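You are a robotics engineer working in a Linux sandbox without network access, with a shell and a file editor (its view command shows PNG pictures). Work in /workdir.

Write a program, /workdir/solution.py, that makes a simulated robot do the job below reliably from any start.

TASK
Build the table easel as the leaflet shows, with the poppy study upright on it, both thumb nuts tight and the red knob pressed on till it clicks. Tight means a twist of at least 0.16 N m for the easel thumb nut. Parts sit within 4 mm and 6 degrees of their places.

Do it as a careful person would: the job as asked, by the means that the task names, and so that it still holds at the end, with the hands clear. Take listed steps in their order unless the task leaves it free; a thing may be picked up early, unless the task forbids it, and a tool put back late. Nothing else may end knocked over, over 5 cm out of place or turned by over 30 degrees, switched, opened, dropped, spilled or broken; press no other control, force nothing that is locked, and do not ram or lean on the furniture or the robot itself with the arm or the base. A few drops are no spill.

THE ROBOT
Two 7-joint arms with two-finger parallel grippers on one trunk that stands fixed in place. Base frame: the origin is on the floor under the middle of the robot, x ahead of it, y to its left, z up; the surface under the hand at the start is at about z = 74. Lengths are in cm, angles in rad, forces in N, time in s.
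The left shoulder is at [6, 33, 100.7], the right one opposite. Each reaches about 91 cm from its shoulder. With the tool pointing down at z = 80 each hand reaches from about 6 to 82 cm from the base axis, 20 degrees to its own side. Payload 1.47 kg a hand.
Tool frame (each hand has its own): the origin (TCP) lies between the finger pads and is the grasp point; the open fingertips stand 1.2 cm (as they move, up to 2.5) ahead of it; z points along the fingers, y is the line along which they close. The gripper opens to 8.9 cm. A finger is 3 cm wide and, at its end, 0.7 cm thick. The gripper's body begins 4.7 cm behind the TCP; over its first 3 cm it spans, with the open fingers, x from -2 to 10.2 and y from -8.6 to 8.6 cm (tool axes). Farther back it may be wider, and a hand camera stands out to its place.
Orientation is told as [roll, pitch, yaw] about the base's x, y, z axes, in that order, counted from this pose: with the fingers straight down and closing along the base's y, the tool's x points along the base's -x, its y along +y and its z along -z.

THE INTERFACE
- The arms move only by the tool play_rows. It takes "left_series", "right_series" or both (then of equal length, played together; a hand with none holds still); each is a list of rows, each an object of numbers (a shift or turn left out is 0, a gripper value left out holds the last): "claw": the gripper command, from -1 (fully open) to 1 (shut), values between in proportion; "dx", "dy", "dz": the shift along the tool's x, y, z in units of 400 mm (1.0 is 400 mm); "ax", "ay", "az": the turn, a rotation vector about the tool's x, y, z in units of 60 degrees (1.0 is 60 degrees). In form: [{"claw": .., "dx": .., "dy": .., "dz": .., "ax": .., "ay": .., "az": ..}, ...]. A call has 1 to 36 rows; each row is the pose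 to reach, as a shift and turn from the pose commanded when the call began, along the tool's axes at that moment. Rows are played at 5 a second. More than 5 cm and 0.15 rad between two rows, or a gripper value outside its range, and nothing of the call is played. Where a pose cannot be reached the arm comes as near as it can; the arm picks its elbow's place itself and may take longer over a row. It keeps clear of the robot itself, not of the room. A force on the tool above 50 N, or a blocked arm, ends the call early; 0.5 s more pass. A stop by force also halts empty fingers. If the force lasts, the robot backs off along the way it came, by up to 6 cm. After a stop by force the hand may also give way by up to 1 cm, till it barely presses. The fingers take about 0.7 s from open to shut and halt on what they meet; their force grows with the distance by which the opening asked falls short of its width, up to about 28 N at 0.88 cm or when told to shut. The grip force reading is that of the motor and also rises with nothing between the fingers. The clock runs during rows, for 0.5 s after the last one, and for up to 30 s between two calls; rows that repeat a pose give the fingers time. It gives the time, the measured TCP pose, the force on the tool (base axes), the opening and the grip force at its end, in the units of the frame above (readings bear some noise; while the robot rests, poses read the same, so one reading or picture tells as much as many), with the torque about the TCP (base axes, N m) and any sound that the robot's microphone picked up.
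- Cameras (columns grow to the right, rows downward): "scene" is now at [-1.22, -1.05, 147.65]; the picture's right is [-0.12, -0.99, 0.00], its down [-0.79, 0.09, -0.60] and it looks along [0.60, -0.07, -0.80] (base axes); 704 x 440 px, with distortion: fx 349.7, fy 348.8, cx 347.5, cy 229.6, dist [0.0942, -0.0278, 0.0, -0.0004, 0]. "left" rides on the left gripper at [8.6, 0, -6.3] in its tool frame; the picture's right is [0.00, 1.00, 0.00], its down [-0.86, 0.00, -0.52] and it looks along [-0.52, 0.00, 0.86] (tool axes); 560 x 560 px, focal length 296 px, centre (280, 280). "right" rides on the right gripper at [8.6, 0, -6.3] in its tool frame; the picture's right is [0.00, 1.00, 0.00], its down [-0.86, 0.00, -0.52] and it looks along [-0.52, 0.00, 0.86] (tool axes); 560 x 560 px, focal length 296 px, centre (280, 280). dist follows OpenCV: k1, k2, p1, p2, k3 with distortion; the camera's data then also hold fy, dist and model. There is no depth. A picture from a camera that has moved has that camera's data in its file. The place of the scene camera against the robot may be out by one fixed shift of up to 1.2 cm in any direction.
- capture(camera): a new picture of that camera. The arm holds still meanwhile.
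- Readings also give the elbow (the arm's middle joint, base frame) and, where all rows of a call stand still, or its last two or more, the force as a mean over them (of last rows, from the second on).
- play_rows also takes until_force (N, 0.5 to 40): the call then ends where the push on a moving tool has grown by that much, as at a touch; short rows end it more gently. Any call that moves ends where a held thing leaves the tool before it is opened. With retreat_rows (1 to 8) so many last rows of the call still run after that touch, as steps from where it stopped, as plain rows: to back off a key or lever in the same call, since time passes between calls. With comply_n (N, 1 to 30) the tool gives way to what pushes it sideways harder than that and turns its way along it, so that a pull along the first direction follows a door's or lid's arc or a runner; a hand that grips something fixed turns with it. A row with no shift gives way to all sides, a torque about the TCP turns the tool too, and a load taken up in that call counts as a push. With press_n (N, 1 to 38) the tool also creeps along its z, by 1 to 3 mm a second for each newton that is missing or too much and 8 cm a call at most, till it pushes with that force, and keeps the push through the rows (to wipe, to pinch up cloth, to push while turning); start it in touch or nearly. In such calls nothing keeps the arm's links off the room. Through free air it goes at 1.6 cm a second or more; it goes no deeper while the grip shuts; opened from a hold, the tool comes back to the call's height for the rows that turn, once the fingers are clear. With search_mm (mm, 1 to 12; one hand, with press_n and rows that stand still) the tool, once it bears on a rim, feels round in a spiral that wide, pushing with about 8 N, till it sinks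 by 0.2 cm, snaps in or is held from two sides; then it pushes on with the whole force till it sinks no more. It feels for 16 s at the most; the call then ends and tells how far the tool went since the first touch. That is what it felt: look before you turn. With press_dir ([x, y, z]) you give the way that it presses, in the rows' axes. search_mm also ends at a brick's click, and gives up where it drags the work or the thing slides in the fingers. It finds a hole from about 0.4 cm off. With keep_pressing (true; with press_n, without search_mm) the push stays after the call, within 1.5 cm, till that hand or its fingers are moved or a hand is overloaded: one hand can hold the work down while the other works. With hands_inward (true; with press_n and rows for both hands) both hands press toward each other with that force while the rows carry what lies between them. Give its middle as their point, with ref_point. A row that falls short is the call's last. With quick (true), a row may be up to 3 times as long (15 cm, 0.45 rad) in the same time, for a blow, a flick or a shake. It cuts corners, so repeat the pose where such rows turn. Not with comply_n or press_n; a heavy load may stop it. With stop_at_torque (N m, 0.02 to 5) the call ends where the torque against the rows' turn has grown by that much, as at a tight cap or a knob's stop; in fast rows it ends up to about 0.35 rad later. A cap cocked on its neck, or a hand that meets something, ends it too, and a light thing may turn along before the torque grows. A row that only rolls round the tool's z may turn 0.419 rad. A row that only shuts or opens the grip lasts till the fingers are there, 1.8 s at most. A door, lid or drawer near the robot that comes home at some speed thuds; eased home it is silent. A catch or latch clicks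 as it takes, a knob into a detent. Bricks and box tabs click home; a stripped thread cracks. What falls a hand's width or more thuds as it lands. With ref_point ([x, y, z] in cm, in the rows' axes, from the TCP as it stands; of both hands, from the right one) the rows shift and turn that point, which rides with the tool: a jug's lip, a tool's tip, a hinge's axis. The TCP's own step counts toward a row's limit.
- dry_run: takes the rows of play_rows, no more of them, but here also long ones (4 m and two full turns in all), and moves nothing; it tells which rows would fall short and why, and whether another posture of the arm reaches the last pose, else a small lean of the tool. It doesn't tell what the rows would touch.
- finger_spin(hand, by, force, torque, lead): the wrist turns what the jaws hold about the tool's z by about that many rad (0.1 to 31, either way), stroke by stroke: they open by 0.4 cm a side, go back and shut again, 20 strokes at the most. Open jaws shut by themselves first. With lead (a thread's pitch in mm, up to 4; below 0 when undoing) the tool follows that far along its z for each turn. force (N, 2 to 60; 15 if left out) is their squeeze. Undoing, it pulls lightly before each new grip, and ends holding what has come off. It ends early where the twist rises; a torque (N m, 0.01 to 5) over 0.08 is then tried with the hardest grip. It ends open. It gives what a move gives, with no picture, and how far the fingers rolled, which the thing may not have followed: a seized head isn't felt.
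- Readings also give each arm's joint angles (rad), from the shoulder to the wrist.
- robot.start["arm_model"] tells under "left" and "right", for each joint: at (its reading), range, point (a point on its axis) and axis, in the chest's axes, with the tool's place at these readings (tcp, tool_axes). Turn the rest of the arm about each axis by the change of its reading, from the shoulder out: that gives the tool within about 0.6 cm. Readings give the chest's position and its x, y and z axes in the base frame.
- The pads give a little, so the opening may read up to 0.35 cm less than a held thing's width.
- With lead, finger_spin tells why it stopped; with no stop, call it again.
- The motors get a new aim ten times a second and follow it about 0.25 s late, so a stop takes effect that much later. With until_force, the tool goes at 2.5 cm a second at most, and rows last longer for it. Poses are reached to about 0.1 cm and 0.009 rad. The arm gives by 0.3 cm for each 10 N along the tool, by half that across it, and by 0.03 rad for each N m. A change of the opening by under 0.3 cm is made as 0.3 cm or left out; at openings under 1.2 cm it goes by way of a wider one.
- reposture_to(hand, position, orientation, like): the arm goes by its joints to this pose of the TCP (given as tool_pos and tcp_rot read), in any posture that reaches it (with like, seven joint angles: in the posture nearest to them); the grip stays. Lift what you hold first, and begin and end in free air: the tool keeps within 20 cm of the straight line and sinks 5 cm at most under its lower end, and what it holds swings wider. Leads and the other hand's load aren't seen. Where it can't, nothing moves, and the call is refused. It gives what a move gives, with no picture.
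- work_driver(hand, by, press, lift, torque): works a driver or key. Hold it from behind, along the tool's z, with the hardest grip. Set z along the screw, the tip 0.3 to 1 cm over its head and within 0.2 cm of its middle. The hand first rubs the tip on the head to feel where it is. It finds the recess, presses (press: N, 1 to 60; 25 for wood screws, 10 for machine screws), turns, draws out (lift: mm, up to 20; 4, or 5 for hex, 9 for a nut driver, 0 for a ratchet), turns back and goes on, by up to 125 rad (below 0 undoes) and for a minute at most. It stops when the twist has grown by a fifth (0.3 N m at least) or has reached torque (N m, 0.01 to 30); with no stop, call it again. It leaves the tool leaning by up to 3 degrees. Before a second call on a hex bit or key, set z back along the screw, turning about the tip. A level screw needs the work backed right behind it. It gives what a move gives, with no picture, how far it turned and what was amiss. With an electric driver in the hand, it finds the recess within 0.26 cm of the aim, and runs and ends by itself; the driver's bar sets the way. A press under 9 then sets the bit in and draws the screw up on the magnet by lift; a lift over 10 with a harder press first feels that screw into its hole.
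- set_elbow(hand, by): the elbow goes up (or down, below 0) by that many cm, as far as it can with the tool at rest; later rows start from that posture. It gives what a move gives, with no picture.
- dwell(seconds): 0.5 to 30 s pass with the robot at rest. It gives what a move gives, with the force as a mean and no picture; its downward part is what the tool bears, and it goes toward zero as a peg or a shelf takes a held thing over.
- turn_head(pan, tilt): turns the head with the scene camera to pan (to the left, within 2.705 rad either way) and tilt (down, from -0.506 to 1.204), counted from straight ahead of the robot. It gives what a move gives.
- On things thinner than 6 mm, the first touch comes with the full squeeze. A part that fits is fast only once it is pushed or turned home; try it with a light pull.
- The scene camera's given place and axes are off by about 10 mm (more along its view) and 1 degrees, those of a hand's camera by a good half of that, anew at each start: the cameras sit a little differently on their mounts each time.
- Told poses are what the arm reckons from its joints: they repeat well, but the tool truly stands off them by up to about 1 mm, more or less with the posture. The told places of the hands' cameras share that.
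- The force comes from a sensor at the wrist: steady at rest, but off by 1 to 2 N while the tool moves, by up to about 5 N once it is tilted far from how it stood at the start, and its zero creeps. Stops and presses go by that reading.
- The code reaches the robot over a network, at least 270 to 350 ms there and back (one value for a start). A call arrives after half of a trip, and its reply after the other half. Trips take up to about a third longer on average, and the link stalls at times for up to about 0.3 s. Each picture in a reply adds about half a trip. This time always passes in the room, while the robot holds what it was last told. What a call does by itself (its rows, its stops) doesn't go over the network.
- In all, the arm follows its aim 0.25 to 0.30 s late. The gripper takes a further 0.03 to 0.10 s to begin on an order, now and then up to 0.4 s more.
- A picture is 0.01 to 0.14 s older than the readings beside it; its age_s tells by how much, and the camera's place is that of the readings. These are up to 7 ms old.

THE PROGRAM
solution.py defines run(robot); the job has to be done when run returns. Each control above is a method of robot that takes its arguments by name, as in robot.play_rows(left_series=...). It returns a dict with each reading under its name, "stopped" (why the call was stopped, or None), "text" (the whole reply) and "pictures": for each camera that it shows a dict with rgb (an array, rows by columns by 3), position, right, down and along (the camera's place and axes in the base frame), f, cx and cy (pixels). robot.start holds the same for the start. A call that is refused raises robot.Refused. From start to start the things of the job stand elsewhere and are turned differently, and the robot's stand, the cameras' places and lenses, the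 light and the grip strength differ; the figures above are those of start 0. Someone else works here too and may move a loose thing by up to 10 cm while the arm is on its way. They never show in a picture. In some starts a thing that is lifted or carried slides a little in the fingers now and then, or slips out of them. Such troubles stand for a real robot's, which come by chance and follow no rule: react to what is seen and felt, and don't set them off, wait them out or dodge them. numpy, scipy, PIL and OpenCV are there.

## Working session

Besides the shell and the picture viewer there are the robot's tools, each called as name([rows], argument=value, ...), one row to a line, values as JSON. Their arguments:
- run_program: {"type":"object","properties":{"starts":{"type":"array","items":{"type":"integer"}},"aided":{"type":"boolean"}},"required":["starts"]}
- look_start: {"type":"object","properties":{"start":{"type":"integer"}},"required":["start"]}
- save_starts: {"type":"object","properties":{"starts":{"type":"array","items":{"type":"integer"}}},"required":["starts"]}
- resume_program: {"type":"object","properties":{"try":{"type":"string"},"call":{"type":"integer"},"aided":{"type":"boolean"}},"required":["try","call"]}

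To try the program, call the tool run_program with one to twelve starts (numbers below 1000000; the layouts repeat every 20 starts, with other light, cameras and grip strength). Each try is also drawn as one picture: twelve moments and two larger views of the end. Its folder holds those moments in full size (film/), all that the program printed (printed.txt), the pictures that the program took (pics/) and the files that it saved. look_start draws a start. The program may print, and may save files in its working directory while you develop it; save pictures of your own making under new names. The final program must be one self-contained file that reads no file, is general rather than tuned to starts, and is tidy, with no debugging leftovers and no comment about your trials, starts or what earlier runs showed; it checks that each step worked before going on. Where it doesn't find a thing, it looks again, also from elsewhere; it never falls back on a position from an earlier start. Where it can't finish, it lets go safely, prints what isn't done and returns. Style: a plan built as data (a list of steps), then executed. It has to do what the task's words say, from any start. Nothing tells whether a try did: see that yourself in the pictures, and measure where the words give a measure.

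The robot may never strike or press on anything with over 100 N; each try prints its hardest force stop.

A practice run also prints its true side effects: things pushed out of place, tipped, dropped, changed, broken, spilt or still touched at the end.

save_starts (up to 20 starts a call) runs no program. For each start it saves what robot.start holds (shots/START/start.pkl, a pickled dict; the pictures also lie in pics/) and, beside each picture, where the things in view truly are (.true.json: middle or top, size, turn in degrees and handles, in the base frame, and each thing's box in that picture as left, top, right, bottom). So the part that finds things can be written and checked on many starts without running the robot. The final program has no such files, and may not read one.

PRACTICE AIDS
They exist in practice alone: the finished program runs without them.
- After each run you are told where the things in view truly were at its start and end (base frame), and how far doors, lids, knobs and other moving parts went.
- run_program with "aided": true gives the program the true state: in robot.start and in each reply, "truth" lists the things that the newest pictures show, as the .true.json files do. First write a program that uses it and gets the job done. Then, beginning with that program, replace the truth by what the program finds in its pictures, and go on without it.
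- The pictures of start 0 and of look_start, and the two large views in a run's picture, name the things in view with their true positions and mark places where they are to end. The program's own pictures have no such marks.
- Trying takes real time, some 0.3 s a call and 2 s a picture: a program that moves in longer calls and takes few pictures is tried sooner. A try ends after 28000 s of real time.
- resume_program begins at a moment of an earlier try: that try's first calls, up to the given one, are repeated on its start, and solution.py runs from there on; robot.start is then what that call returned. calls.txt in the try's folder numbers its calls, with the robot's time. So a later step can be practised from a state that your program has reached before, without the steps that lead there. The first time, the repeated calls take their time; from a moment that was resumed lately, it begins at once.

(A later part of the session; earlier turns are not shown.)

run_program(starts=[30,31,32,33,35,37,38,39,20,21,25,28])

```text
start 30: the program ran to its end; ended at 567 s after 335 calls; force stops 0; side effects: ea mast is still touched; picture: runs/016_start30/film.png
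truly, at the start (base frame, cm): easel base middle [63.2, -8.7, 75.4], turned -79.0 degrees; easel upright middle [46.7, 31.5, 74.8], turned -83.0 degrees; easel brace middle [53.2, 8.7, 76.4], turned -70.0 degrees; shelf pin middle [43.6, -15.3, 76.0], turned -96.0 degrees; steel washer middle [42.8, -22.8, 75.6], turned -96.0 degrees; easel upright middle [49.8, 23.9, 74.8], turned -81.0 degrees; easel brace middle [68.9, 10.4, 76.4], turned -107.0 degrees; shelf pin middle [43.2, -19.1, 76.0], turned -96.0 degrees; steel washer middle [42.4, -26.6, 75.6], turned -96.0 degrees; easel ledge middle [43.2, 2.7, 75.1], turned -94.0 degrees; easel mast middle [49.6, 17.0, 74.5], turned -83.0 degrees; easel cross rail middle [33.4, 17.4, 74.6], turned 88.0 degrees; poppy study board middle [61.4, -30.2, 81.5], turned -87.0 degrees; top clamp middle [70.5, 16.2, 74.9], turned -8.0 degrees; small water pot middle [52.8, -33.7, 76.5], turned -154.0 degrees; brush beaker middle [53.1, -44.5, 77.1], turned 32.0 degrees
truly, at the end (base frame, cm): easel base middle [62.0, 0.4, 75.4], turned -23.0 degrees; easel upright middle [69.6, -0.8, 84.7], turned 157.0 degrees; steel washer middle [42.8, -22.8, 75.6], turned -96.0 degrees; easel upright middle [55.8, 5.0, 84.7], turned 157.0 degrees; easel brace middle [56.9, 7.9, 77.2], turned -23.0 degrees; steel washer middle [42.4, -26.6, 75.6], turned -96.0 degrees; easel ledge middle [62.4, 1.2, 81.8], turned -23.0 degrees; easel mast middle [59.9, -4.7, 97.5], turned 157.0 degrees; easel cross rail middle [33.4, 17.4, 74.6], turned 88.0 degrees; poppy study board middle [61.4, -30.2, 81.5], turned -87.0 degrees; top clamp middle [70.5, 16.2, 74.9], turned -8.0 degrees; small water pot middle [52.8, -33.7, 76.5], turned -154.0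 degrees; brush beaker middle [53.1, -44.5, 77.1], turned 32.0 degrees; easel thumb nut middle [62.4, -41.3, 74.6], turned -125.0 degrees; easel thumb nut middle [40.6, -47.2, 74.6], turned 63.0 degrees; mast knob middle [46.5, -34.1, 75.1], turned -154.0 degrees
trouble: there is no free place for the mast
done up to ledge t 567.1 wall 1545

start 31: the program ran to its end; ended at 638 s after 364 calls; force stops 0; side effects: none; picture: runs/016_start31/film.png
truly, at the start (base frame, cm): easel base middle [56.5, -4.7, 75.4], turned 78.0 degrees; easel upright middle [47.1, 29.2, 74.8], turned -100.0 degrees; easel brace middle [47.8, 13.9, 76.4], turned -106.0 degrees; shelf pin middle [33.3, -24.3, 76.0], turned -77.0 degrees; steel washer middle [35.0, -31.7, 75.6], turned -77.0 degrees; easel upright middle [42.7, 24.3, 74.8], turned -90.0 degrees; easel brace middle [56.8, 13.7, 76.4], turned -97.0 degrees; shelf pin middle [34.1, -28.0, 76.0], turned -77.0 degrees; steel washer middle [35.9, -35.4, 75.6], turned -77.0 degrees; easel ledge middle [40.5, 2.8, 75.1], turned -94.0 degrees; easel mast middle [45.8, 19.6, 74.5], turned -94.0 degrees; easel cross rail middle [32.4, 6.2, 74.6], turned -79.0 degrees; poppy study board middle [63.8, -35.6, 81.5], turned -81.0 degrees; top clamp middle [63.5, 13.4, 74.9], turned -64.0 degrees; small water pot middle [55.9, -24.6, 76.5], turned -90.0 degrees; brush beaker middle [54.0, -34.8, 77.1], turned 147.0 degrees
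truly, at the end (base frame, cm): easel base middle [56.2, -3.0, 75.4], turned 2.0 degrees; easel upright middle [48.6, -1.4, 84.7], turned -178.0 degrees; easel brace middle [63.6, 2.1, 77.2], turned 2.0 degrees; shelf pin middle [48.7, -1.2, 80.4], turned 1.0 degrees; steel washer middle [35.0, -31.7, 75.6], turned -77.0 degrees; easel upright middle [63.7, -6.6, 77.6], turned 103.0 degrees; easel brace middle [48.6, 1.7, 77.2], turned 2.0 degrees; shelf pin middle [64.9, -0.6, 77.2], turned 163.0 degrees; steel washer middle [35.9, -35.4, 75.6], turned -77.0 degrees; easel ledge middle [51.1, 0.7, 86.8], turned 62.0 degrees; easel mast middle [45.8, 19.6, 74.5], turned -94.0 degrees; easel cross rail middle [32.4, 6.2, 74.6], turned -79.0 degrees; poppy study board middle [63.8, -35.6, 81.5], turned -81.0 degrees; top clamp middle [63.5, 13.4, 74.9], turned -64.0 degrees; small water pot middle [55.9, -24.6, 76.5], turned -90.0 degrees; brush beaker middle [54.0, -34.8, 77.1], turned 147.0 degrees
trouble: the ledge cannot be found
done up to left pin t 637.4 wall 1561

start 32: the program ran to its end; ended at 296 s after 126 calls; force stops 0; side effects: none; picture: runs/016_start32/film.png
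truly, at the start (base frame, cm): easel base middle [49.6, -8.5, 75.4], turned 86.0 degrees; easel upright middle [32.7, 29.0, 74.8], turned -95.0 degrees; easel brace middle [52.1, 15.1, 76.4], turned -82.0 degrees; shelf pin middle [29.2, -17.0, 76.0], turned -87.0 degrees; steel washer middle [29.5, -24.5, 75.6], turned -87.0 degrees; easel upright middle [37.3, 22.7, 74.8], turned -91.0 degrees; easel brace middle [53.8, 8.5, 76.4], turned -121.0 degrees; shelf pin middle [29.4, -20.8, 76.0], turned -87.0 degrees; steel washer middle [29.7, -28.3, 75.6], turned -87.0 degrees; easel ledge middle [33.8, 3.6, 75.1], turned 73.0 degrees; easel mast middle [34.2, 18.1, 74.5], turned -88.0 degrees; easel cross rail middle [23.3, -1.8, 74.6], turned 92.0 degrees; poppy study board middle [41.5, -31.4, 81.5], turned -106.0 degrees; top clamp middle [59.4, 24.7, 74.9], turned 22.0 degrees; small water pot middle [25.4, -36.6, 76.5], turned -60.0 degrees; brush beaker middle [54.0, -30.6, 77.1], turned 163.0 degrees
truly, at the end (base frame, cm): easel base middle [49.6, -8.5, 75.4], turned 86.0 degrees; easel upright middle [32.7, 29.0, 74.8], turned -95.0 degrees; easel brace middle [52.2, 15.1, 76.4], turned -82.0 degrees; shelf pin middle [29.2, -17.0, 76.0], turned -87.0 degrees; steel washer middle [29.5, -24.5, 75.6], turned -87.0 degrees; easel upright middle [37.3, 22.7, 74.8], turned -91.0 degrees; easel brace middle [53.8, 8.5, 76.4], turned -121.0 degrees; shelf pin middle [29.4, -20.8, 76.0], turned -87.0 degrees; steel washer middle [29.7, -28.3, 75.6], turned -87.0 degrees; easel ledge middle [46.2, 18.4, 75.6], turned 58.0 degrees; easel mast middle [33.8, 18.5, 74.5], turned -86.0 degrees; easel cross rail middle [23.3, -1.8, 74.6], turned 92.0 degrees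; poppy study board middle [41.5, -31.4, 81.5], turned -106.0 degrees; top clamp middle [59.4, 24.7, 74.9], turned 22.0 degrees; small water pot middle [25.4, -36.6, 76.5], turned -60.0 degrees; brush beaker middle [54.0, -30.6, 77.1], turned 163.0 degrees
trouble: the ledge cannot be found
done up to None t 294.9 wall 622

start 33: the program ran to its end; ended at 111 s after 42 calls; force stops 0; side effects: none; picture: runs/016_start33/film.png
truly, at the start (base frame, cm): easel base middle [52.3, -10.3, 75.4], turned -86.0 degrees; easel upright middle [39.2, 32.3, 74.8], turned -87.0 degrees; easel brace middle [46.5, 4.7, 76.4], turned -97.0 degrees; shelf pin middle [37.4, -15.8, 76.0], turned -119.0 degrees; steel washer middle [33.7, -22.5, 75.6], turned -119.0 degrees; easel upright middle [42.0, 25.0, 74.8], turned -82.0 degrees; easel brace middle [53.0, 6.3, 76.4], turned -101.0 degrees; shelf pin middle [35.6, -19.2, 76.0], turned -119.0 degrees; steel washer middle [31.9, -25.8, 75.6], turned -119.0 degrees; easel ledge middle [37.7, 1.5, 75.1], turned -91.0 degrees; easel mast middle [47.3, 19.0, 74.5], turned -88.0 degrees; easel cross rail middle [32.1, 5.7, 74.6], turned 89.0 degrees; poppy study board middle [63.6, -34.0, 81.5], turned -96.0 degrees; top clamp middle [65.7, 26.1, 74.9], turned 101.0 degrees; small water pot middle [30.4, -8.5, 76.5], turned 80.0 degrees; brush beaker middle [35.3, -42.6, 77.1], turned -167.0 degrees
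truly, at the end (base frame, cm): easel base middle [52.3, -10.3, 75.4], turned -86.0 degrees; easel upright middle [39.2, 32.3, 74.8], turned -87.0 degrees; easel brace middle [46.5, 4.7, 76.4], turned -97.0 degrees; shelf pin middle [37.4, -15.8, 76.0], turned -119.0 degrees; steel washer middle [33.7, -22.5, 75.6], turned -119.0 degrees; easel upright middle [42.0, 25.0, 74.8], turned -82.0 degrees; easel brace middle [53.0, 6.3, 76.4], turned -101.0 degrees; shelf pin middle [35.6, -19.2, 76.0], turned -119.0 degrees; steel washer middle [31.9, -25.8, 75.6], turned -119.0 degrees; easel ledge middle [37.7, 1.5, 75.1], turned -91.0 degrees; easel mast middle [47.3, 19.0, 74.5], turned -88.0 degrees; easel cross rail middle [32.1, 5.7, 74.6], turned 89.0 degrees; poppy study board middle [63.6, -34.0, 81.5], turned -96.0 degrees; top clamp middle [65.7, 26.1, 74.9], turned 101.0 degrees; small water pot middle [30.4, -8.5, 76.5], turned 80.0 degrees; brush beaker middle [35.3, -42.6, 77.1], turned -167.0 degrees
trouble: not found: stand, study
done up to None t 110.4 wall 240

start 35: the program ran to its end; ended at 703 s after 435 calls; force stops 0; side effects: none; picture: runs/016_start35/film.png
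truly, at the start (base frame, cm): easel base middle [55.7, -8.6, 75.4], turned -91.0 degrees; easel upright middle [38.3, 24.9, 74.8], turned -108.0 degrees; easel brace middle [42.4, 6.6, 76.4], turned -91.0 degrees; shelf pin middle [33.8, -23.1, 76.0], turned -97.0 degrees; steel washer middle [33.0, -30.6, 75.6], turned -97.0 degrees; easel upright middle [41.8, 16.9, 74.8], turned -92.0 degrees; easel brace middle [60.0, 6.0, 76.4], turned -96.0 degrees; shelf pin middle [33.4, -26.8, 76.0], turned -97.0 degrees; steel washer middle [32.5, -34.4, 75.6], turned -97.0 degrees; easel ledge middle [40.1, -7.8, 75.1], turned -98.0 degrees; easel mast middle [51.1, 10.6, 74.5], turned -92.0 degrees; easel cross rail middle [31.0, -9.6, 74.6], turned -82.0 degrees; poppy study board middle [57.0, -33.9, 81.5], turned -63.0 degrees; top clamp middle [61.4, 27.9, 74.9], turned -31.0 degrees; small water pot middle [43.5, -30.8, 76.5], turned 131.0 degrees; brush beaker middle [35.5, -44.5, 77.1], turned 64.0 degrees
truly, at the end (base frame, cm): easel base middle [46.6, -7.6, 75.4], turned -3.0 degrees; easel upright middle [39.3, -5.2, 84.6], turned 177.0 degrees; easel brace middle [54.4, -3.1, 77.2], turned -3.0 degrees; shelf pin middle [54.2, -6.2, 80.4], turned -4.0 degrees; steel washer middle [33.0, -30.5, 75.6], turned -97.0 degrees; easel upright middle [54.2, -6.0, 84.6], turned 177.0 degrees; easel brace middle [39.4, -2.3, 77.2], turned -3.0 degrees; shelf pin middle [39.3, -5.1, 80.4], turned -3.0 degrees; steel washer middle [32.5, -34.3, 75.6], turned -97.0 degrees; easel ledge middle [55.9, 35.2, 76.4], turned -124.0 degrees; easel mast middle [51.1, 10.6, 74.5], turned -92.0 degrees; easel cross rail middle [31.0, -9.6, 74.6], turned -82.0 degrees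; poppy study board middle [57.0, -33.9, 81.5], turned -63.0 degrees; top clamp middle [61.4, 27.9, 74.9], turned -31.0 degrees; small water pot middle [43.5, -30.8, 76.5], turned 131.0 degrees; brush beaker middle [35.5, -44.5, 77.1], turned 64.0 degrees
trouble: no ledge could be taken up in a way that serves
done up to left pin t 702.8 wall 1735

start 37: the program ran to its end; ended at 661 s after 404 calls; force stops 0; side effects: ea ledge is still touched; picture: runs/016_start37/film.png
truly, at the start (base frame, cm): easel base middle [60.8, -3.9, 75.4], turned -16.0 degrees; easel upright middle [49.8, 33.9, 74.8], turned -78.0 degrees; easel brace middle [51.6, 11.5, 76.4], turned -110.0 degrees; shelf pin middle [35.9, -15.4, 76.0], turned -85.0 degrees; steel washer middle [36.6, -23.0, 75.6], turned -85.0 degrees; easel upright middle [55.2, 27.0, 74.8], turned -80.0 degrees; easel brace middle [71.1, 11.2, 76.4], turned -68.0 degrees; shelf pin middle [36.2, -19.2, 76.0], turned -85.0 degrees; steel washer middle [36.9, -26.8, 75.6], turned -85.0 degrees; easel ledge middle [41.5, 2.4, 75.1], turned 95.0 degrees; easel mast middle [51.1, 18.1, 74.5], turned -90.0 degrees; easel cross rail middle [34.0, -2.4, 74.6], turned -93.0 degrees; poppy study board middle [53.9, -32.4, 81.5], turned -75.0 degrees; top clamp middle [70.7, 18.5, 74.9], turned -138.0 degrees; small water pot middle [42.1, -44.7, 76.5], turned 101.0 degrees; brush beaker middle [65.1, -25.8, 77.1], turned -106.0 degrees
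truly, at the end (base frame, cm): easel base middle [57.4, -6.2, 75.4], turned -15.0 degrees; easel upright middle [47.5, -2.6, 77.6], turned -92.0 degrees; easel brace middle [66.0, -3.4, 77.2], turned -15.0 degrees; shelf pin middle [51.9, -2.8, 77.6], turned -14.0 degrees; steel washer middle [36.6, -23.0, 75.6], turned -85.0 degrees; easel upright middle [65.4, -6.1, 84.7], turned 165.0 degrees; easel brace middle [51.4, 0.4, 77.2], turned -15.0 degrees; shelf pin middle [65.3, -6.3, 80.4], turned -14.0 degrees; steel washer middle [36.9, -26.8, 75.6], turned -85.0 degrees; easel ledge middle [58.5, -3.7, 91.0], turned -22.0 degrees; easel mast middle [51.1, 18.1, 74.5], turned -90.0 degrees; easel cross rail middle [34.0, -2.4, 74.6], turned -93.0 degrees; poppy study board middle [53.9, -32.4, 81.5], turned -75.0 degrees; top clamp middle [70.7, 18.5, 74.9], turned -138.0 degrees; small water pot middle [42.1, -44.7, 76.5], turned 101.0 degrees; brush beaker middle [65.1, -25.8, 77.1], turned -106.0 degrees
trouble: the ledge is stuck on its way
done up to left pin t 660.7 wall 2074

start 38: the program ran to its end; ended at 302 s after 183 calls; force stops 0; side effects: none; picture: runs/016_start38/film.png
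truly, at the start (base frame, cm): easel base middle [60.7, -6.0, 75.4], turned -76.0 degrees; easel upright middle [50.4, 31.2, 74.8], turned -96.0 degrees; easel brace middle [52.9, 11.1, 76.4], turned -57.0 degrees; shelf pin middle [41.9, -21.8, 76.0], turned -108.0 degrees; steel washer middle [39.5, -29.1, 75.6], turned -108.0 degrees; easel upright middle [42.9, 24.8, 74.8], turned -101.0 degrees; easel brace middle [71.1, 9.5, 76.4], turned -87.0 degrees; shelf pin middle [40.7, -25.4, 76.0], turned -108.0 degrees; steel washer middle [38.3, -32.7, 75.6], turned -108.0 degrees; easel ledge middle [42.1, -3.3, 75.1], turned -97.0 degrees; easel mast middle [50.2, 15.4, 74.5], turned -90.0 degrees; easel cross rail middle [34.5, 9.3, 74.6], turned -89.0 degrees; poppy study board middle [59.9, -28.2, 81.5], turned -67.0 degrees; top clamp middle [58.8, 39.4, 74.9], turned 5.0 degrees; small water pot middle [59.5, -44.1, 76.5], turned 48.0 degrees; brush beaker middle [46.1, -44.2, 77.1], turned -104.0 degrees
truly, at the end (base frame, cm): easel base middle [59.2, -4.6, 75.4], turned -21.0 degrees; easel upright middle [53.0, 0.0, 84.6], turned 159.0 degrees; easel brace middle [68.0, -2.8, 77.2], turned -21.0 degrees; shelf pin middle [41.9, -21.8, 76.0], turned -108.0 degrees; easel upright middle [66.9, -5.4, 84.6], turned 159.0 degrees; easel brace middle [54.0, 2.7, 77.2], turned -21.0 degrees; shelf pin middle [40.7, -25.4, 76.0], turned -108.0 degrees; steel washer middle [38.3, -32.7, 75.6], turned -108.0 degrees; easel ledge middle [42.1, -3.3, 75.1], turned -97.0 degrees; easel mast middle [50.2, 15.4, 74.5], turned -90.0 degrees; easel cross rail middle [34.5, 9.3, 74.6], turned -89.0 degrees; poppy study board middle [59.9, -28.2, 81.5], turned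 -67.0 degrees; top clamp middle [58.8, 39.4, 74.9], turned 5.0 degrees; brush beaker middle [46.1, -44.2, 77.1], turned -104.0 degrees; easel thumb nut middle [50.3, -25.2, 74.6], turned 28.0 degrees; easel thumb nut middle [31.6, -7.1, 74.6], turned 126.0 degrees
trouble: no hand reaches the place
done up to left brace t 300.5 wall 792

start 39: the program ran to its end; ended at 652 s after 426 calls; force stops 0; side effects: ea washer0 is still touched; picture: runs/016_start39/film.png
truly, at the start (base frame, cm): easel base middle [55.5, -13.4, 75.4], turned -107.0 degrees; easel upright middle [43.1, 27.1, 74.8], turned -122.0 degrees; easel brace middle [47.0, 3.5, 76.4], turned -103.0 degrees; shelf pin middle [37.1, -22.6, 76.0], turned -88.0 degrees; steel washer middle [37.3, -30.2, 75.6], turned -88.0 degrees; easel upright middle [41.7, 17.4, 74.8], turned -86.0 degrees; easel brace middle [53.4, 5.2, 76.4], turned -105.0 degrees; shelf pin middle [37.2, -26.4, 76.0], turned -88.0 degrees; steel washer middle [37.5, -34.0, 75.6], turned -88.0 degrees; easel ledge middle [39.0, -3.1, 75.1], turned -95.0 degrees; easel mast middle [47.5, 11.4, 74.5], turned -95.0 degrees; easel cross rail middle [29.9, -7.7, 74.6], turned -107.0 degrees; poppy study board middle [59.8, -37.4, 81.5], turned -115.0 degrees; top clamp middle [67.4, 20.2, 74.9], turned 45.0 degrees; small water pot middle [33.0, -41.8, 76.5], turned -23.0 degrees; brush beaker middle [38.3, -55.0, 77.1], turned -63.0 degrees
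truly, at the end (base frame, cm): easel base middle [56.8, -10.4, 75.4], turned 14.0 degrees; steel washer middle [37.3, -30.0, 83.7], turned -88.0 degrees; easel upright middle [63.6, -6.6, 84.6], turned 14.0 degrees; steel washer middle [63.6, -6.5, 93.4], turned -31.0 degrees; easel mast middle [56.3, -8.4, 87.0], turned -165.0 degrees; easel cross rail middle [56.3, -8.4, 92.6], turned -165.0 degrees; poppy study board middle [59.8, -37.4, 81.5], turned -115.0 degrees; small water pot middle [33.0, -41.8, 76.5], turned -23.0 degrees; brush beaker middle [38.3, -55.0, 77.1], turned -63.0 degrees; easel thumb nut middle [53.6, -54.6, 74.6], turned -119.0 degrees; easel thumb nut middle [27.1, -30.4, 74.6], turned -54.0 degrees; mast knob middle [45.6, -42.0, 75.1], turned 153.0 degrees; pin holder middle [37.2, -28.1, 75.0], turned -88.0 degrees; board holder middle [59.8, -37.4, 75.7], turned -115.0 degrees
trouble: there is no free place for the washer
done up to right washer t 651.7 wall 1843

start 20: the program ran to its end; ended at 813 s after 497 calls; force stops 0; side effects: ea rail is still touched; picture: runs/016_start20/film.png
truly, at the start (base frame, cm): easel base middle [67.9, -10.3, 75.4], turned -70.0 degrees; easel upright middle [48.0, 31.8, 74.8], turned -68.0 degrees; easel brace middle [69.8, 6.6, 76.4], turned -80.0 degrees; shelf pin middle [43.4, -16.7, 76.0], turned -101.0 degrees; steel washer middle [41.9, -24.2, 75.6], turned -101.0 degrees; easel upright middle [61.0, 23.0, 74.8], turned -82.0 degrees; easel brace middle [76.5, 6.1, 76.4], turned -105.0 degrees; shelf pin middle [42.6, -20.4, 76.0], turned -101.0 degrees; steel washer middle [41.1, -27.9, 75.6], turned -101.0 degrees; easel ledge middle [51.7, 2.7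, 75.1], turned -88.0 degrees; easel mast middle [61.3, 17.9, 74.5], turned -92.0 degrees; easel cross rail middle [36.8, 6.4, 74.6], turned 89.0 degrees; poppy study board middle [60.6, -36.3, 81.5], turned -66.0 degrees; top clamp middle [82.8, 20.4, 74.9], turned 176.0 degrees; small water pot middle [61.3, -51.4, 76.5], turned 131.0 degrees; brush beaker middle [51.0, -14.1, 77.1], turned 107.0 degrees
truly, at the end (base frame, cm): easel base middle [59.2, -4.6, 75.4], turned -21.0 degrees; easel upright middle [66.9, -5.4, 84.6], turned 159.0 degrees; steel washer middle [41.9, -24.1, 75.6], turned -101.0 degrees; easel upright middle [52.9, -0.1, 84.6], turned 159.0 degrees; easel brace middle [53.9, 2.6, 77.2], turned -21.0 degrees; shelf pin middle [52.9, 0.0, 80.4], turned -22.0 degrees; steel washer middle [41.1, -27.9, 75.6], turned -101.0 degrees; easel ledge middle [59.5, -3.6, 81.9], turned -21.0 degrees; easel mast middle [58.0, -2.3, 94.4], turned 160.0 degrees; easel cross rail middle [57.0, -2.2, 103.6], turned 160.0 degrees; poppy study board middle [60.6, -36.3, 81.5], turned -66.0 degrees; top clamp middle [82.8, 20.4, 74.9], turned 176.0 degrees; small water pot middle [61.3, -51.4, 76.5], turned 131.0 degrees; brush beaker middle [51.0, -14.1, 77.1], turned 107.0 degrees; easel thumb nut middle [44.7, -3.2, 74.6], turned -169.0 degrees; easel thumb nut middle [47.9, -35.6, 74.6], turned -79.0 degrees
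trouble: there is no free place for the rail
done up to mast t 813.3 wall 2548

start 21: the program ran to its end; ended at 337 s after 208 calls; force stops 0; side effects: none; picture: runs/016_start21/film.png
truly, at the start (base frame, cm): easel base middle [53.1, -20.8, 75.4], turned 93.0 degrees; easel upright middle [36.5, 20.7, 74.8], turned -110.0 degrees; easel brace middle [46.4, -4.9, 76.4], turned -59.0 degrees; shelf pin middle [32.7, -28.1, 76.0], turned -88.0 degrees; steel washer middle [32.9, -35.7, 75.6], turned -88.0 degrees; easel upright middle [40.1, 13.3, 74.8], turned -94.0 degrees; easel brace middle [64.0, -1.1, 76.4], turned -103.0 degrees; shelf pin middle [32.8, -31.9, 76.0], turned -88.0 degrees; steel washer middle [33.0, -39.5, 75.6], turned -88.0 degrees; easel ledge middle [38.5, -11.6, 75.1], turned -98.0 degrees; easel mast middle [44.0, 6.8, 74.5], turned -92.0 degrees; easel cross rail middle [28.9, -6.0, 74.6], turned -82.0 degrees; poppy study board middle [62.3, -45.3, 81.5], turned -66.0 degrees; top clamp middle [62.8, 7.4, 74.9], turned -36.0 degrees; small water pot middle [50.2, -39.4, 76.5], turned -55.0 degrees; brush beaker middle [39.7, -57.4, 77.1], turned -173.0 degrees
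truly, at the end (base frame, cm): easel base middle [51.2, -9.7, 75.4], turned 20.0 degrees; easel upright middle [57.5, -5.2, 84.6], turned 20.0 degrees; easel brace middle [56.5, -2.5, 77.2], turned 20.0 degrees; shelf pin middle [32.7, -28.1, 76.0], turned -88.0 degrees; steel washer middle [32.9, -35.7, 75.6], turned -88.0 degrees; easel upright middle [43.5, -10.4, 84.6], turned -160.0 degrees; easel brace middle [42.4, -7.7, 77.2], turned 21.0 degrees; shelf pin middle [32.8, -31.9, 76.0], turned -88.0 degrees; steel washer middle [33.0, -39.5, 75.6], turned -88.0 degrees; easel mast middle [44.0, 6.8, 74.5], turned -92.0 degrees; easel cross rail middle [28.9, -6.0, 74.6], turned -82.0 degrees; poppy study board middle [62.3, -45.3, 81.5], turned -66.0 degrees; small water pot middle [50.2, -39.4, 76.5], turned -55.0 degrees; brush beaker middle [39.7, -57.4, 77.1], turned -173.0 degrees; easel thumb nut middle [34.0, -45.7, 74.6], turned -177.0 degrees; easel thumb nut middle [40.6, -28.2, 74.6], turned -56.0 degrees
trouble: there is no clear way for the left arm
done up to left brace t 336.6 wall 876

start 25: the program ran to its end; ended at 1995 s after 1078 calls; force stops 0; side effects: ea water is still touched; picture: runs/016_start25/film.png
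truly, at the start (base frame, cm): easel base middle [51.8, -8.9, 75.4], turned -65.0 degrees; easel upright middle [41.7, 33.2, 74.8], turned -77.0 degrees; easel brace middle [42.3, 8.8, 76.4], turned -92.0 degrees; shelf pin middle [29.9, -15.1, 76.0], turned -86.0 degrees; steel washer middle [30.4, -22.7, 75.6], turned -86.0 degrees; easel upright middle [34.0, 25.6, 74.8], turned -104.0 degrees; easel brace middle [59.5, 8.3, 76.4], turned -115.0 degrees; shelf pin middle [30.2, -18.9, 76.0], turned -86.0 degrees; steel washer middle [30.7, -26.5, 75.6], turned -86.0 degrees; easel ledge middle [34.5, 5.3, 75.1], turned -92.0 degrees; easel mast middle [39.0, 19.4, 74.5], turned -91.0 degrees; easel cross rail middle [25.9, 2.4, 74.6], turned -84.0 degrees; poppy study board middle [48.1, -33.4, 81.5], turned -122.0 degrees; top clamp middle [59.6, 31.0, 74.9], turned -50.0 degrees; small water pot middle [27.4, -38.2, 76.5], turned -22.0 degrees; brush beaker middle [21.0, -22.0, 77.1], turned -47.0 degrees
truly, at the end (base frame, cm): easel base middle [51.7, -4.1, 75.4], turned -9.0 degrees; easel upright middle [59.4, -3.3, 84.6], turned 170.0 degrees; easel brace middle [59.9, -0.4, 77.2], turned -9.0 degrees; steel washer middle [44.6, -1.0, 93.3], turned -56.0 degrees; easel upright middle [44.7, -0.9, 84.6], turned 171.0 degrees; easel brace middle [45.1, 2.0, 77.2], turned -9.0 degrees; shelf pin middle [44.6, -1.0, 80.4], turned -12.0 degrees; steel washer middle [59.4, -3.3, 93.3], turned -76.0 degrees; easel ledge middle [51.8, -3.1, 81.8], turned -9.0 degrees; easel mast middle [52.0, -2.2, 87.0], turned 171.0 degrees; easel cross rail middle [52.0, -2.1, 92.6], turned 171.0 degrees; poppy study board middle [48.7, -13.9, 76.4], turned -9.0 degrees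; top clamp middle [51.9, -2.7, 94.0], turned -9.0 degrees; small water pot middle [46.8, 18.1, 84.5], turned 59.0 degrees; brush beaker middle [21.0, -22.0, 77.1], turned -47.0 degrees; easel thumb nut middle [44.7, -0.9, 94.1], turned -96.0 degrees
trouble: no pot could be taken up in a way that serves
done up to red knob t 1994.1 wall 6891

start 28: the program ran to its end; ended at 590 s after 391 calls; force stops 0; side effects: ea rail is still touched; picture: runs/016_start28/film.png
truly, at the start (base frame, cm): easel base middle [59.0, -10.1, 75.4], turned -83.0 degrees; easel upright middle [44.7, 27.4, 74.8], turned -90.0 degrees; easel brace middle [51.9, 6.7, 76.4], turned -126.0 degrees; shelf pin middle [41.8, -17.4, 76.0], turned -83.0 degrees; steel washer middle [42.7, -24.9, 75.6], turned -83.0 degrees; easel upright middle [52.8, 19.7, 74.8], turned -102.0 degrees; easel brace middle [62.1, 5.8, 76.4], turned -70.0 degrees; shelf pin middle [42.2, -21.2, 76.0], turned -83.0 degrees; steel washer middle [43.1, -28.7, 75.6], turned -83.0 degrees; easel ledge middle [38.9, 0.0, 75.1], turned 72.0 degrees; easel mast middle [50.0, 13.0, 74.5], turned -90.0 degrees; easel cross rail middle [34.1, -29.4, 74.6], turned -99.0 degrees; poppy study board middle [64.8, -40.0, 81.5], turned -111.0 degrees; top clamp middle [66.5, 25.0, 74.9], turned 84.0 degrees; small water pot middle [49.3, -45.3, 76.5], turned -28.0 degrees; brush beaker middle [50.8, -35.9, 77.1], turned 172.0 degrees
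truly, at the end (base frame, cm): easel base middle [55.4, -6.8, 75.4], turned -18.0 degrees; easel upright middle [63.1, -7.4, 84.7], turned 162.0 degrees; easel brace middle [64.0, -4.4, 77.2], turned -18.0 degrees; steel washer middle [42.7, -24.9, 75.6], turned -83.0 degrees; easel upright middle [48.8, -2.9, 84.7], turned 162.0 degrees; easel brace middle [49.8, 0.1, 77.2], turned -18.0 degrees; steel washer middle [43.1, -28.7, 75.6], turned -83.0 degrees; easel ledge middle [55.7, -6.0, 81.8], turned -18.0 degrees; easel mast middle [56.0, -5.2, 87.0], turned -18.0 degrees; easel cross rail middle [54.2, -4.0, 101.5], turned -18.0 degrees; poppy study board middle [64.8, -40.0, 81.5], turned -111.0 degrees; top clamp middle [66.5, 25.0, 74.9], turned 84.0 degrees; small water pot middle [49.3, -45.3, 76.5], turned -28.0 degrees; brush beaker middle [50.8, -35.9, 77.1], turned 172.0 degrees; easel thumb nut middle [38.8, -53.4, 74.6], turned 133.0 degrees; easel thumb nut middle [40.4, -36.1, 74.6], turned -142.0 degrees
trouble: there is no free place for the rail
done up to mast t 590.2 wall 1699
```

```bash
cd /workdir; for n in 30 31 32 33 35 37 38 39 20 21 25 28; do echo "== $n"; grep -E "TROUBLE [a-z]|left the tool|missed|found again|bounds [38]|refused|thud" runs/016_start$n/dbg.txt | cut -c1-150 | head -14; done
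```

```text
== 30
  38   85.3 found again: base [59.718 -9.642 73.98 ]
 202  358.0 refused reposture_to it found no way there; nothing moved
 203  358.0 refused reposture_to it found no way there; nothing moved
 206  363.7 refused reposture_to it found no way there; nothing moved
 208  366.2 refused reposture_to it found no way there; nothing moved
 235  407.0 refused reposture_to it found no way there; nothing moved
 325  552.9 TROUBLE the mast is stuck on its way
 331  559.6 bounds 8
 331  559.6 TROUBLE the base is not where it was
 334  563.0 found again: base [62.005  0.381 73.995]
 334  563.0 TROUBLE there is no free place for the mast
 335  567.1 TROUBLE there is no free place for the mast
== 31
  45   89.7 found again: base [54.962 -2.033 74.013]
 201  318.3 TROUBLE the pin is stuck on its way
 258  398.4    left reposture_to stopped (left hand): the held thing left the tool; the commanded pose is now the measured one force [-0.5  0.6  0.1] 
 258  398.4 TROUBLE the ledge slipped out of the fingers
 293  476.5 TROUBLE the ledge cannot be found
 328  556.4 TROUBLE the ledge cannot be found
 364  637.4 TROUBLE the ledge cannot be found
== 32
  26   63.1    left reposture_to stopped (left hand): the held thing left the tool; the commanded pose is now the measured one force [1.1 2.6 0.1] ope
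  26   63.1 TROUBLE the ledge slipped out of the fingers
  60  141.8 TROUBLE the ledge cannot be found
  93  217.5 TROUBLE the ledge cannot be found
 126  294.9 TROUBLE the ledge cannot be found
== 33
== 35
  94  163.5 refused reposture_to it found no way there; nothing moved
  96  166.2 refused reposture_to it found no way there; nothing moved
 248  377.8 missed
 254  390.6 missed
 260  402.6 missed
 266  414.8 missed
 272  422.8 missed
 278  435.1 missed
 284  445.2 missed
 290  457.5 missed
 291  458.9 TROUBLE no ledge could be taken up in a way that serves
 296  465.8 missed
 302  477.4 missed
 308  485.9 missed
== 37
 140  252.2 TROUBLE the base is not where it was
 143  255.2 found again: base [59.506 -5.913 74.055]
 199  350.6 bounds 3
 210  375.7 TROUBLE the pin is stuck on its way
 233  403.3 bounds 3
 240  410.9 TROUBLE the pin cannot be lined up
 245  415.4 bounds 3
 248  418.7 bounds 8
 278  466.8 bounds 3
 293  486.9 TROUBLE the ledge is stuck on its way
 298  497.1 refused reposture_to it found no way there; nothing moved
 301  502.1 refused reposture_to it found no way there; nothing moved
 327  544.5 bounds 8
 330  547.5 bounds 3
== 38
  38   86.2 found again: base [59.728 -6.632 73.962]
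 183  300.5 TROUBLE no hand reaches the place
 183  300.5 TROUBLE no hand reaches the place
 183  300.5 TROUBLE no hand reaches the place
 183  300.5 TROUBLE no hand reaches the place
== 39
  31   72.9 found again: base [ 58.352 -11.422  74.024]
  84  151.6 refused reposture_to it found no way there; nothing moved
 182  287.0 refused reposture_to it found no way there; nothing moved
 183  287.0 refused reposture_to it found no way there; nothing moved
 184  287.0 refused reposture_to it found no way there; nothing moved
 187  290.8 refused reposture_to it found no way there; nothing moved
 278  441.1 refused reposture_to it found no way there; nothing moved
 280  443.6 refused reposture_to it found no way there; nothing moved
 422  645.6 TROUBLE there is no free place for the washer
 424  648.8 TROUBLE there is no free place for the washer
 425  650.2 TROUBLE there is no free place for the washer
 426  651.7 TROUBLE there is no free place for the washer
== 20
  49  101.6 found again: base [59.67 -6.54 74.01]
 234  383.6 refused reposture_to it found no way there; nothing moved
 397  678.0 TROUBLE the rail does not go in
 458  762.8 TROUBLE the rail is stuck on its way
 464  769.5 bounds 3
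 480  791.8 bounds 3
 495  809.8 TROUBLE the rail is stuck on its way
 497  813.3 TROUBLE there is no free place for the rail
== 21
  60  117.6 found again: base [49.942 -8.704 74.028]
 208  336.6 TROUBLE there is no clear way for the left arm
 208  336.6 TROUBLE there is no clear way for the left arm
 208  336.6 TROUBLE there is no clear way for the left arm
 208  336.6 TROUBLE there is no clear way for the left arm
== 25
  32   73.2 found again: base [52.621 -6.548 74.005]
  65  125.9 refused reposture_to it found no way there; nothing moved
  90  162.1 missed
  96  167.0 found again: upright [28.116 31.116 74.8  ]
 211  345.2 TROUBLE there is no clear way for the left arm
 212  347.8 TROUBLE there is no clear way for the left arm
 242  389.9 missed
 471  893.6 bounds 3
 477  905.4 bounds 3
 564 1221.3 bounds 3
 581 1252.4 TROUBLE the knob does not click
 589 1259.4 bounds 3
 597 1274.5 TROUBLE the knob does not click
 613 1296.8 TROUBLE the knob does not click
== 28
  38   85.7 found again: base [54.683 -9.558 73.981]
  91  160.3 refused reposture_to it found no way there; nothing moved
 282  445.8 refused reposture_to it found no way there; nothing moved
 284  448.8 refused reposture_to it found no way there; nothing moved
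 377  571.7 bounds 3
 380  573.9 bounds 3
 383  576.4 bounds 3
 387  580.7 TROUBLE the rail cannot be lined up
 389  583.5 TROUBLE there is no free place for the rail
 390  587.0 TROUBLE there is no free place for the rail
 391  590.2 TROUBLE there is no free place for the rail
```

```bash
cd /workdir; ./lg.sh 016_start30 "STEP ledge" 90
```

```text
 251 433.7 ==== STEP ledge
 251 433.7 grasp ledge right 1 0.060 [41.748 4.887 78.067]
 258 449.0 measured [[ledge [416] 0.960]] #55
 258 449.0 off by [0.044 0.002]
 261 454.0 still there 496 0.905 #56
 264 458.1 measured [[ledge [453] 0.820]] #57
 264 458.1 bounds 1
 264 458.1 in hand [ 0.016 -0.047 0.079 -0.02 0.002 -0. ]
 264 458.1 seating right 0.170
 266 463.6 viewpoints 157 31 [2.33 2.338 2.363]
 270 468.3 measured [[ledge [467 476] 0.890] [upright [10 124] 0.800] [upright [39 98] 0.840] [base [114 186] 0.990]] #58
 270 468.3 bounds 1
 270 468.3 in hand [ 0.032 -0.037 0.003 -0.006 0. 0. ]
 270 468.3 line up [[0.023 -3.516 3.257] [0.023 -3.497 3.193]] [-0.017 -0.004 -0.001]
 273 472.3 measured [[ledge [454 484] 0.950] [upright [0 86] 0.850] [upright [14 54] 0.840] [base [165 187] 0.990]] #59
 273 472.3 bounds 1
 273 472.3 in hand [ 0.026 -0.019 0.028 -0.001 -0. 0.001]
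 273 472.3 line up [[0.014 0.115 -0.006] [0.014 0.163 -0.002]] [-0.007 0. -0.003]
 276 474.9 measured [[ledge [454 487] 0.940] [upright [0 88] 0.840] [upright [14 57] 0.870] [base [161 187] 1.000]] #60
 276 474.9 bounds 1
 276 474.9 in hand [ 0.025 -0.023 0.041 -0.005 0. 0.001]
 276 474.9 line up [[0.017 -0.012 -0.008] [0.017 0.003 0.039]] [ 0.006 0.003 -0.001]
 277 479.1 pushed 1.070 of 1.070
 278 485.3 pushed 10.210 of 10.200
 279 488.1 right play_rows TOUCH 9 [0. 0.3 0.6] opening 1.800
 279 488.1 pushed 0.530 of 0.890
 279 488.1 left -0.045
 284 492.6 measured [[ledge [214 397] 0.950] [base [114 252] 0.980]] #61
 284 492.6 seated ledge [ 0.067 -0.063 -0.074 0.039 -0.001 -0.007]
 284 492.6 STATE ledge
 284 492.6 ==== STEP mast
 284 492.6 grasp mast left 0 0.310 [49.593 17.013 76.971]
 287 500.1 measured [[mast [152] 0.810]] #62
 287 500.1 off by [0.091 0.003]
 290 505.2 still there 173 0.988 #63
 293 508.8 measured [[mast [143] 1.000]] #64
 293 508.8 bounds 1
 293 508.8 in hand [-0.048 0.027 0.01 0.003 -0.004 0.004]
 293 508.8 seating left 0.430
 296 517.2 viewpoints 59 31 [1.894 1.916 1.957]
 299 520.0 measured [[mast [157 90] 0.860] [ledge [64 387] 0.920] [base [26 181] 0.960]] #65
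 299 520.0 bounds 1
 299 520.0 in hand [-0.026 0.043 0.028 -0.005 -0.002 0.004]
 299 520.0 line up [[-0.131 0.248 3.013]] [-0.04 -0.002 0.001]
 302 522.8 measured [[mast [158 98] 0.950] [ledge [88 371] 0.910] [base [41 181] 0.990]] #66
 302 522.8 bounds 1
 302 522.8 in hand [-0.034 0.037 0.024 -0.033 -0.005 0.012]
 302 522.8 line up [[-0.035 -0.074 -0.055]] [-0.002 0.001 -0.029]
 305 525.1 measured [[mast [146 98] 0.950] [ledge [89 372] 0.910] [base [40 182] 0.980]] #67
 305 525.1 bounds 1
 305 525.1 in hand [-0.028 0.035 0.021 -0.028 -0.005 0.011]
 305 525.1 line up [[-0.039 0.042 0.062]] [ 0. -0.001 0.002]
 306 529.6 pushed 1.100 of 1.110
 306 529.6 viewpoints 16 15 [3.711 4.021 4.501]
 310 534.1 measured [[mast [146 115] 0.830] [base [45 238] 0.990]] #68
 310 534.1 bounds 1
 310 534.1 in hand [-0.002 0.028 -0.005 -0. -0.005 0.006]
 310 534.1 line up [[0.102 -0.045 4.347]] [ 0.038 -0.001 0.024]
 313 537.2 measured [[mast [136 112] 0.850] [base [75 237] 0.990]] #69
 313 537.2 bounds 1
 313 537.2 in hand [ 0.072 0.045 -0.087 -0.001 -0.013 0.004]
 313 537.2 line up [[-0.043 0.190 0.098]] [0.01 0.003 0.001]
 316 539.4 measured [[mast [138 111] 0.860] [base [74 241] 0.970]] #70
 316 539.4 bounds 1
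 316 539.4 in hand [-0. 0.045 -0.085 0.001 -0.016 0.003]
 316 539.4 line up [[-0.079 0.138 0.029]] [0.002 0. 0.004]
 319 541.7 measured [[mast [141 111] 0.840] [base [73 241] 0.960]] #71
 319 541.7 bounds 1
 319 541.7 in hand [ 0.118 0.036 -0.012 -0.001 -0.003 0.005]
 319 541.7 line up [[-0.006 -0.103 0.189]] [-0.009 -0. 0. ]
 322 544.0 measured [[mast [131 113] 0.840] [base [75 241] 0.950]] #72
 322 544.0 bounds 1
 322 544.0 in hand [ 0.138 0.038 -0.035 -0.003 -0.005 0.005]
 322 544.0 line up [[-0.034 0.043 0.030]] [ 0.003 0.002 -0.001]
 323 546.9 left play_rows TOUCH 4 [2.1 1.3 4.3] opening 2.000
 323 546.9 pushed 0.100 of 1.080
 324 551.3 left play_rows stopped in row 1 (left hand): it sank and bears again, or is held from two sides; the commanded pose is now the measured one force [1.8 1.3 4.7]
 324 551.3 felt [ 0.04 0.07 -1.94] [1.8 1.3 4.7]
 325 552.9 left play_rows TOUCH 4 [2. 1.1 5. ] opening 2.000
 325 552.9 pushed 0.010 of 0.840
 325 552.9 left 0.430
 325 552.9 TROUBLE the mast is stuck on its way
 327 556.2 seating left 0.200
 329 559.6 viewpoints 44 31 [1.197 1.826 1.945]
 331 559.6 measured [[mast [153 92] 0.620] [ledge [57 442] 0.490] [base [26 230] 0.210]] #73
 331 559.6 measured [[mast [150 91] 0.730] [ledge [57 442] 0.500] [base [26 230] 0.210]] #74
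 331 559.6 measured [[mast [146 101] 0.780] [ledge [57 442] 0.500] [base [26 230] 0.210]] #75
 331 559.6 bounds 8
 331 559.6 in hand [-0.44 -0.017 -0.022 0.008 0.058 0.007]
 331 559.6 TROUBLE the base is not where it was
```

View /workdir/runs/016_start30/film.png

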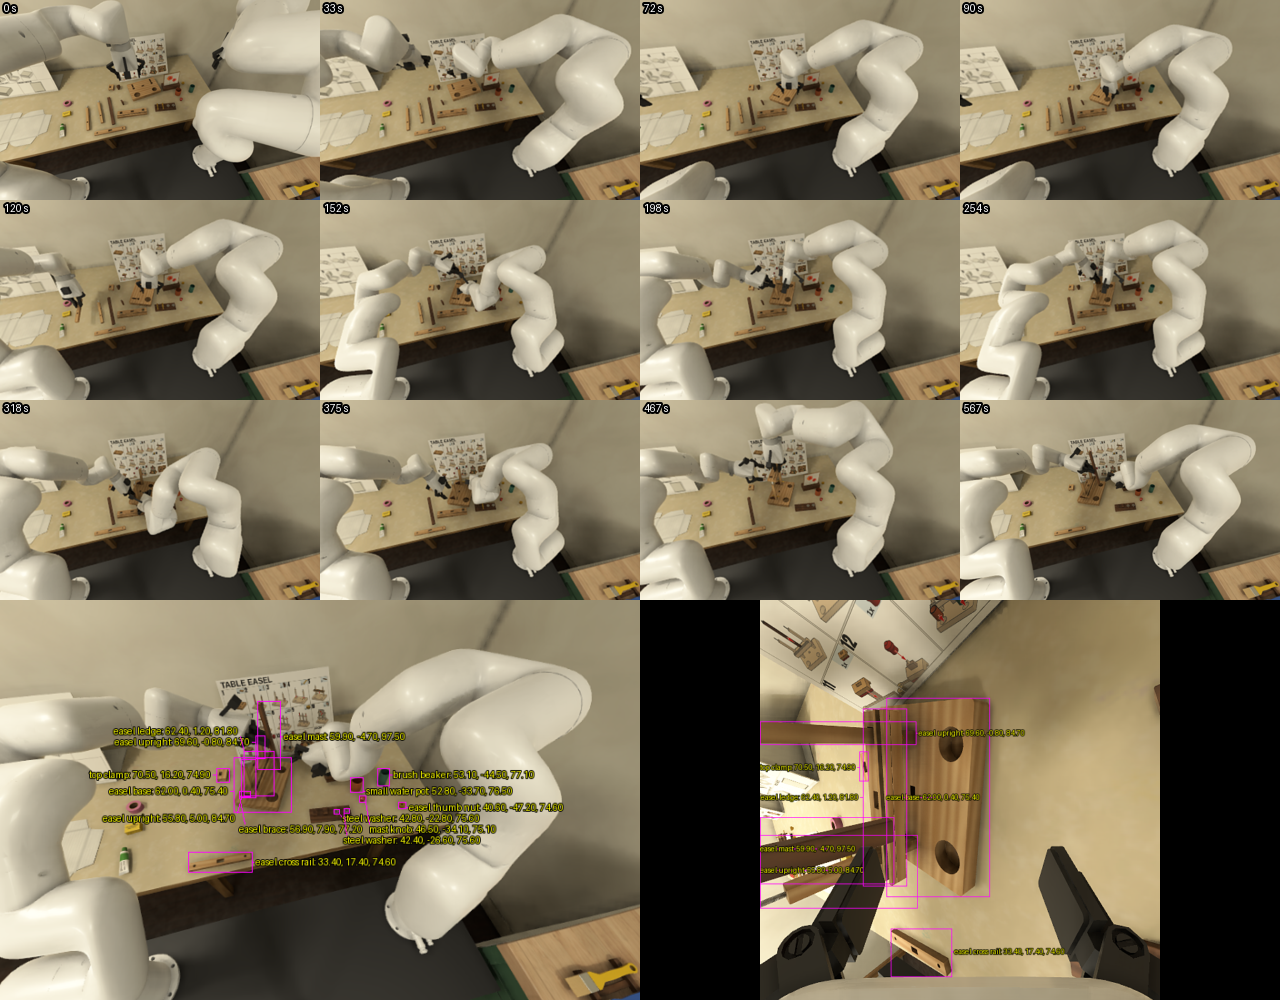

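```bash
cd /workdir; ./lg.sh 016_start31 "STEP right pin" 120 | grep -v "bounds 1\|viewpoints"
```

```text
 179 284.0 ==== STEP right pin
 179 284.0 grasp pin left 1 1.310 [ 31.057 -28.472 77.634]
 183 293.4 measured [[pin [48] 0.950]] #43
 183 293.4 off by [0.286 0.003]
 186 298.3 still there 50 0.880 #44
 189 301.7 measured [[pin [25] 0.800]] #45
 189 301.7 in hand [-0.025 0.013 -0.005 -0.001 -0.001 -0.005]
 189 301.7 seating left 2.090
 193 306.3 measured [[pin [21 0] 0.950] [upright [20 0] 0.900] [base [134 62] 0.990]] #46
 193 306.3 in hand [-0.021 0.015 -0.011 0. -0.002 0.001]
 193 306.3 line up [[-0.105 -2.872 0.039]] [ 0.024 -0.005 -0. ]
 196 309.9 measured [[pin [22 0] 1.000] [upright [27 0] 0.890] [base [172 63] 0.990]] #47
 196 309.9 in hand [-0.019 0.016 -0.012 -0. -0.005 -0.002]
 196 309.9 line up [[0.006 -0.051 0.039]] [0.01 0. 0.07]
 199 312.1 measured [[pin [22 0] 0.950] [upright [26 0] 0.500] [base [174 62] 0.990]] #48
 199 312.1 in hand [-0.029 0.005 -0.005 0. 0.002 0. ]
 199 312.1 line up [[0.028 0.005 -0.016]] [-0.004 0.002 -0. ]
 200 316.1 pushed 0.960 of 1.050
 201 318.3 left play_rows TOUCH 7 [-0.1 -1.5 0.8] opening 0.780
 201 318.3 pushed 1.040 of 2.880
 201 318.3 TROUBLE the pin is stuck on its way
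 203 321.5 seating left 1.750
 207 325.2 measured [[pin [27 0] 0.930] [upright [15 0] 0.530] [base [131 64] 0.920]] #49
 207 325.2 in hand [-0.001 -0.002 0.003 -0.001 0.003 -0.004]
 207 325.2 line up [[0.484 -2.852 -0.235]] [ 0.035 -0.005 0.062]
 210 328.3 measured [[pin [25 0] 1.000] [upright [26 0] 0.270] [base [176 64] 0.850]] #50
 210 328.3 in hand [-0.019 -0.004 -0.008 -0.001 0. -0.005]
 210 328.3 line up [[0.073 0.021 -0.065]] [ 0.024 0.014 -0.022]
 213 330.4 measured [[pin [25 0] 0.960] [upright [23 0] 0.390] [base [173 62] 0.830]] #51
 213 330.4 in hand [-0.013 0.007 -0.015 -0.001 -0.005 -0.003]
 213 330.4 line up [[-0.016 0.008 0.130]] [ 0.008 -0.008 0.003]
 216 332.5 measured [[pin [22 0] 1.000] [upright [27 0] 0.440] [base [175 59] 0.810]] #52
 216 332.5 in hand [-0.027 0.011 0.002 0.001 0.008 0.002]
 216 332.5 line up [[-0.023 0.164 -0.062]] [-0.021 -0.004 -0.003]
 217 336.4 pushed 0.860 of 0.890
 218 340.5 pushed 2.760 of 2.830
 223 345.4 measured [[pin [27 0] 0.580] [base [262 63] 0.890]] #53
 223 345.4 seated right pin [-0.131 -0.006 -0.142 0.005 0. -0.014]
 223 345.4 STATE right pin
 223 345.4 ==== STEP left pin
 223 345.4 grasp pin left 1 1.090 [ 30.189 -24.773 77.637]
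 225 348.8 measured [[pin [48] 0.920]] #54
 225 348.8 off by [0.279 0.001]
 228 353.8 still there 50 0.880 #55
 231 357.2 measured [[pin [21] 0.900]] #56
 231 357.2 in hand [-0.033 -0.051 -0.012 -0.001 -0.002 -0.002]
 231 357.2 seating left 2.170
 234 360.2 measured [[pin [19 0] 1.000] [upright [28 0] 0.680] [base [245 22] 0.890]] #57
 234 360.2 in hand [-0.03 -0.057 -0.014 0. -0.004 0.002]
 234 360.2 line up [[-0.005 -2.605 -0.083]] [ 0.018 -0. 0.006]
 237 363.2 measured [[pin [20 0] 1.000] [upright [27 0] 0.890] [base [291 34] 0.910]] #58
 237 363.2 in hand [-0.031 -0.035 -0.016 0.001 -0.003 0.004]
 237 363.2 line up [[-0.113 -0.013 0.016]] [ 0.005 0. -0.006]
 240 365.4 measured [[pin [24 0] 0.960] [upright [27 0] 0.630] [base [293 36] 0.910]] #59
 240 365.4 in hand [-0.029 -0.066 -0.009 -0. -0.002 -0. ]
 240 365.4 line up [[-0.013 -0.030 0.055]] [-0.003 0.001 0.006]
 241 369.6 pushed 1.060 of 1.080
 242 372.9 pushed 2.910 of 2.820
 247 378.2 measured [[pin [24 9] 0.880] [base [274 63] 0.880]] #60
 247 378.2 seated left pin [ 0.025 0.042 0.063 -0.005 0. 0.003]
 247 378.2 STATE left pin
 247 378.2 ==== STEP ledge
 247 378.2 grasp ledge left 4 0.130 [61.95 28. 78.066]
 250 383.6 measured [[ledge [436] 0.950]] #61
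 250 383.6 off by [0.104 0.004]
 253 389.4 still there 493 0.976 #62
 256 392.9 measured [[ledge [457] 0.940]] #63
 256 392.9 in hand [-0.108 -0.008 0.124 0.017 0.005 -0.001]
 256 392.9 seating left 0.380
 258 398.4 left reposture_to stopped (left hand): the held thing left the tool; the commanded pose is now the measured one force [-0.5 0.6 0.1] opening 0.000
 258 398.4 TROUBLE the ledge slipped out of the fingers
 293 476.5 TROUBLE the ledge cannot be found
 328 556.4 TROUBLE the ledge cannot be found
 364 637.4 TROUBLE the ledge cannot be found
 364 637.4 TROUBLE Traceback (most recent call last):
<run_path>.Trouble: the ledge cannot be found
```

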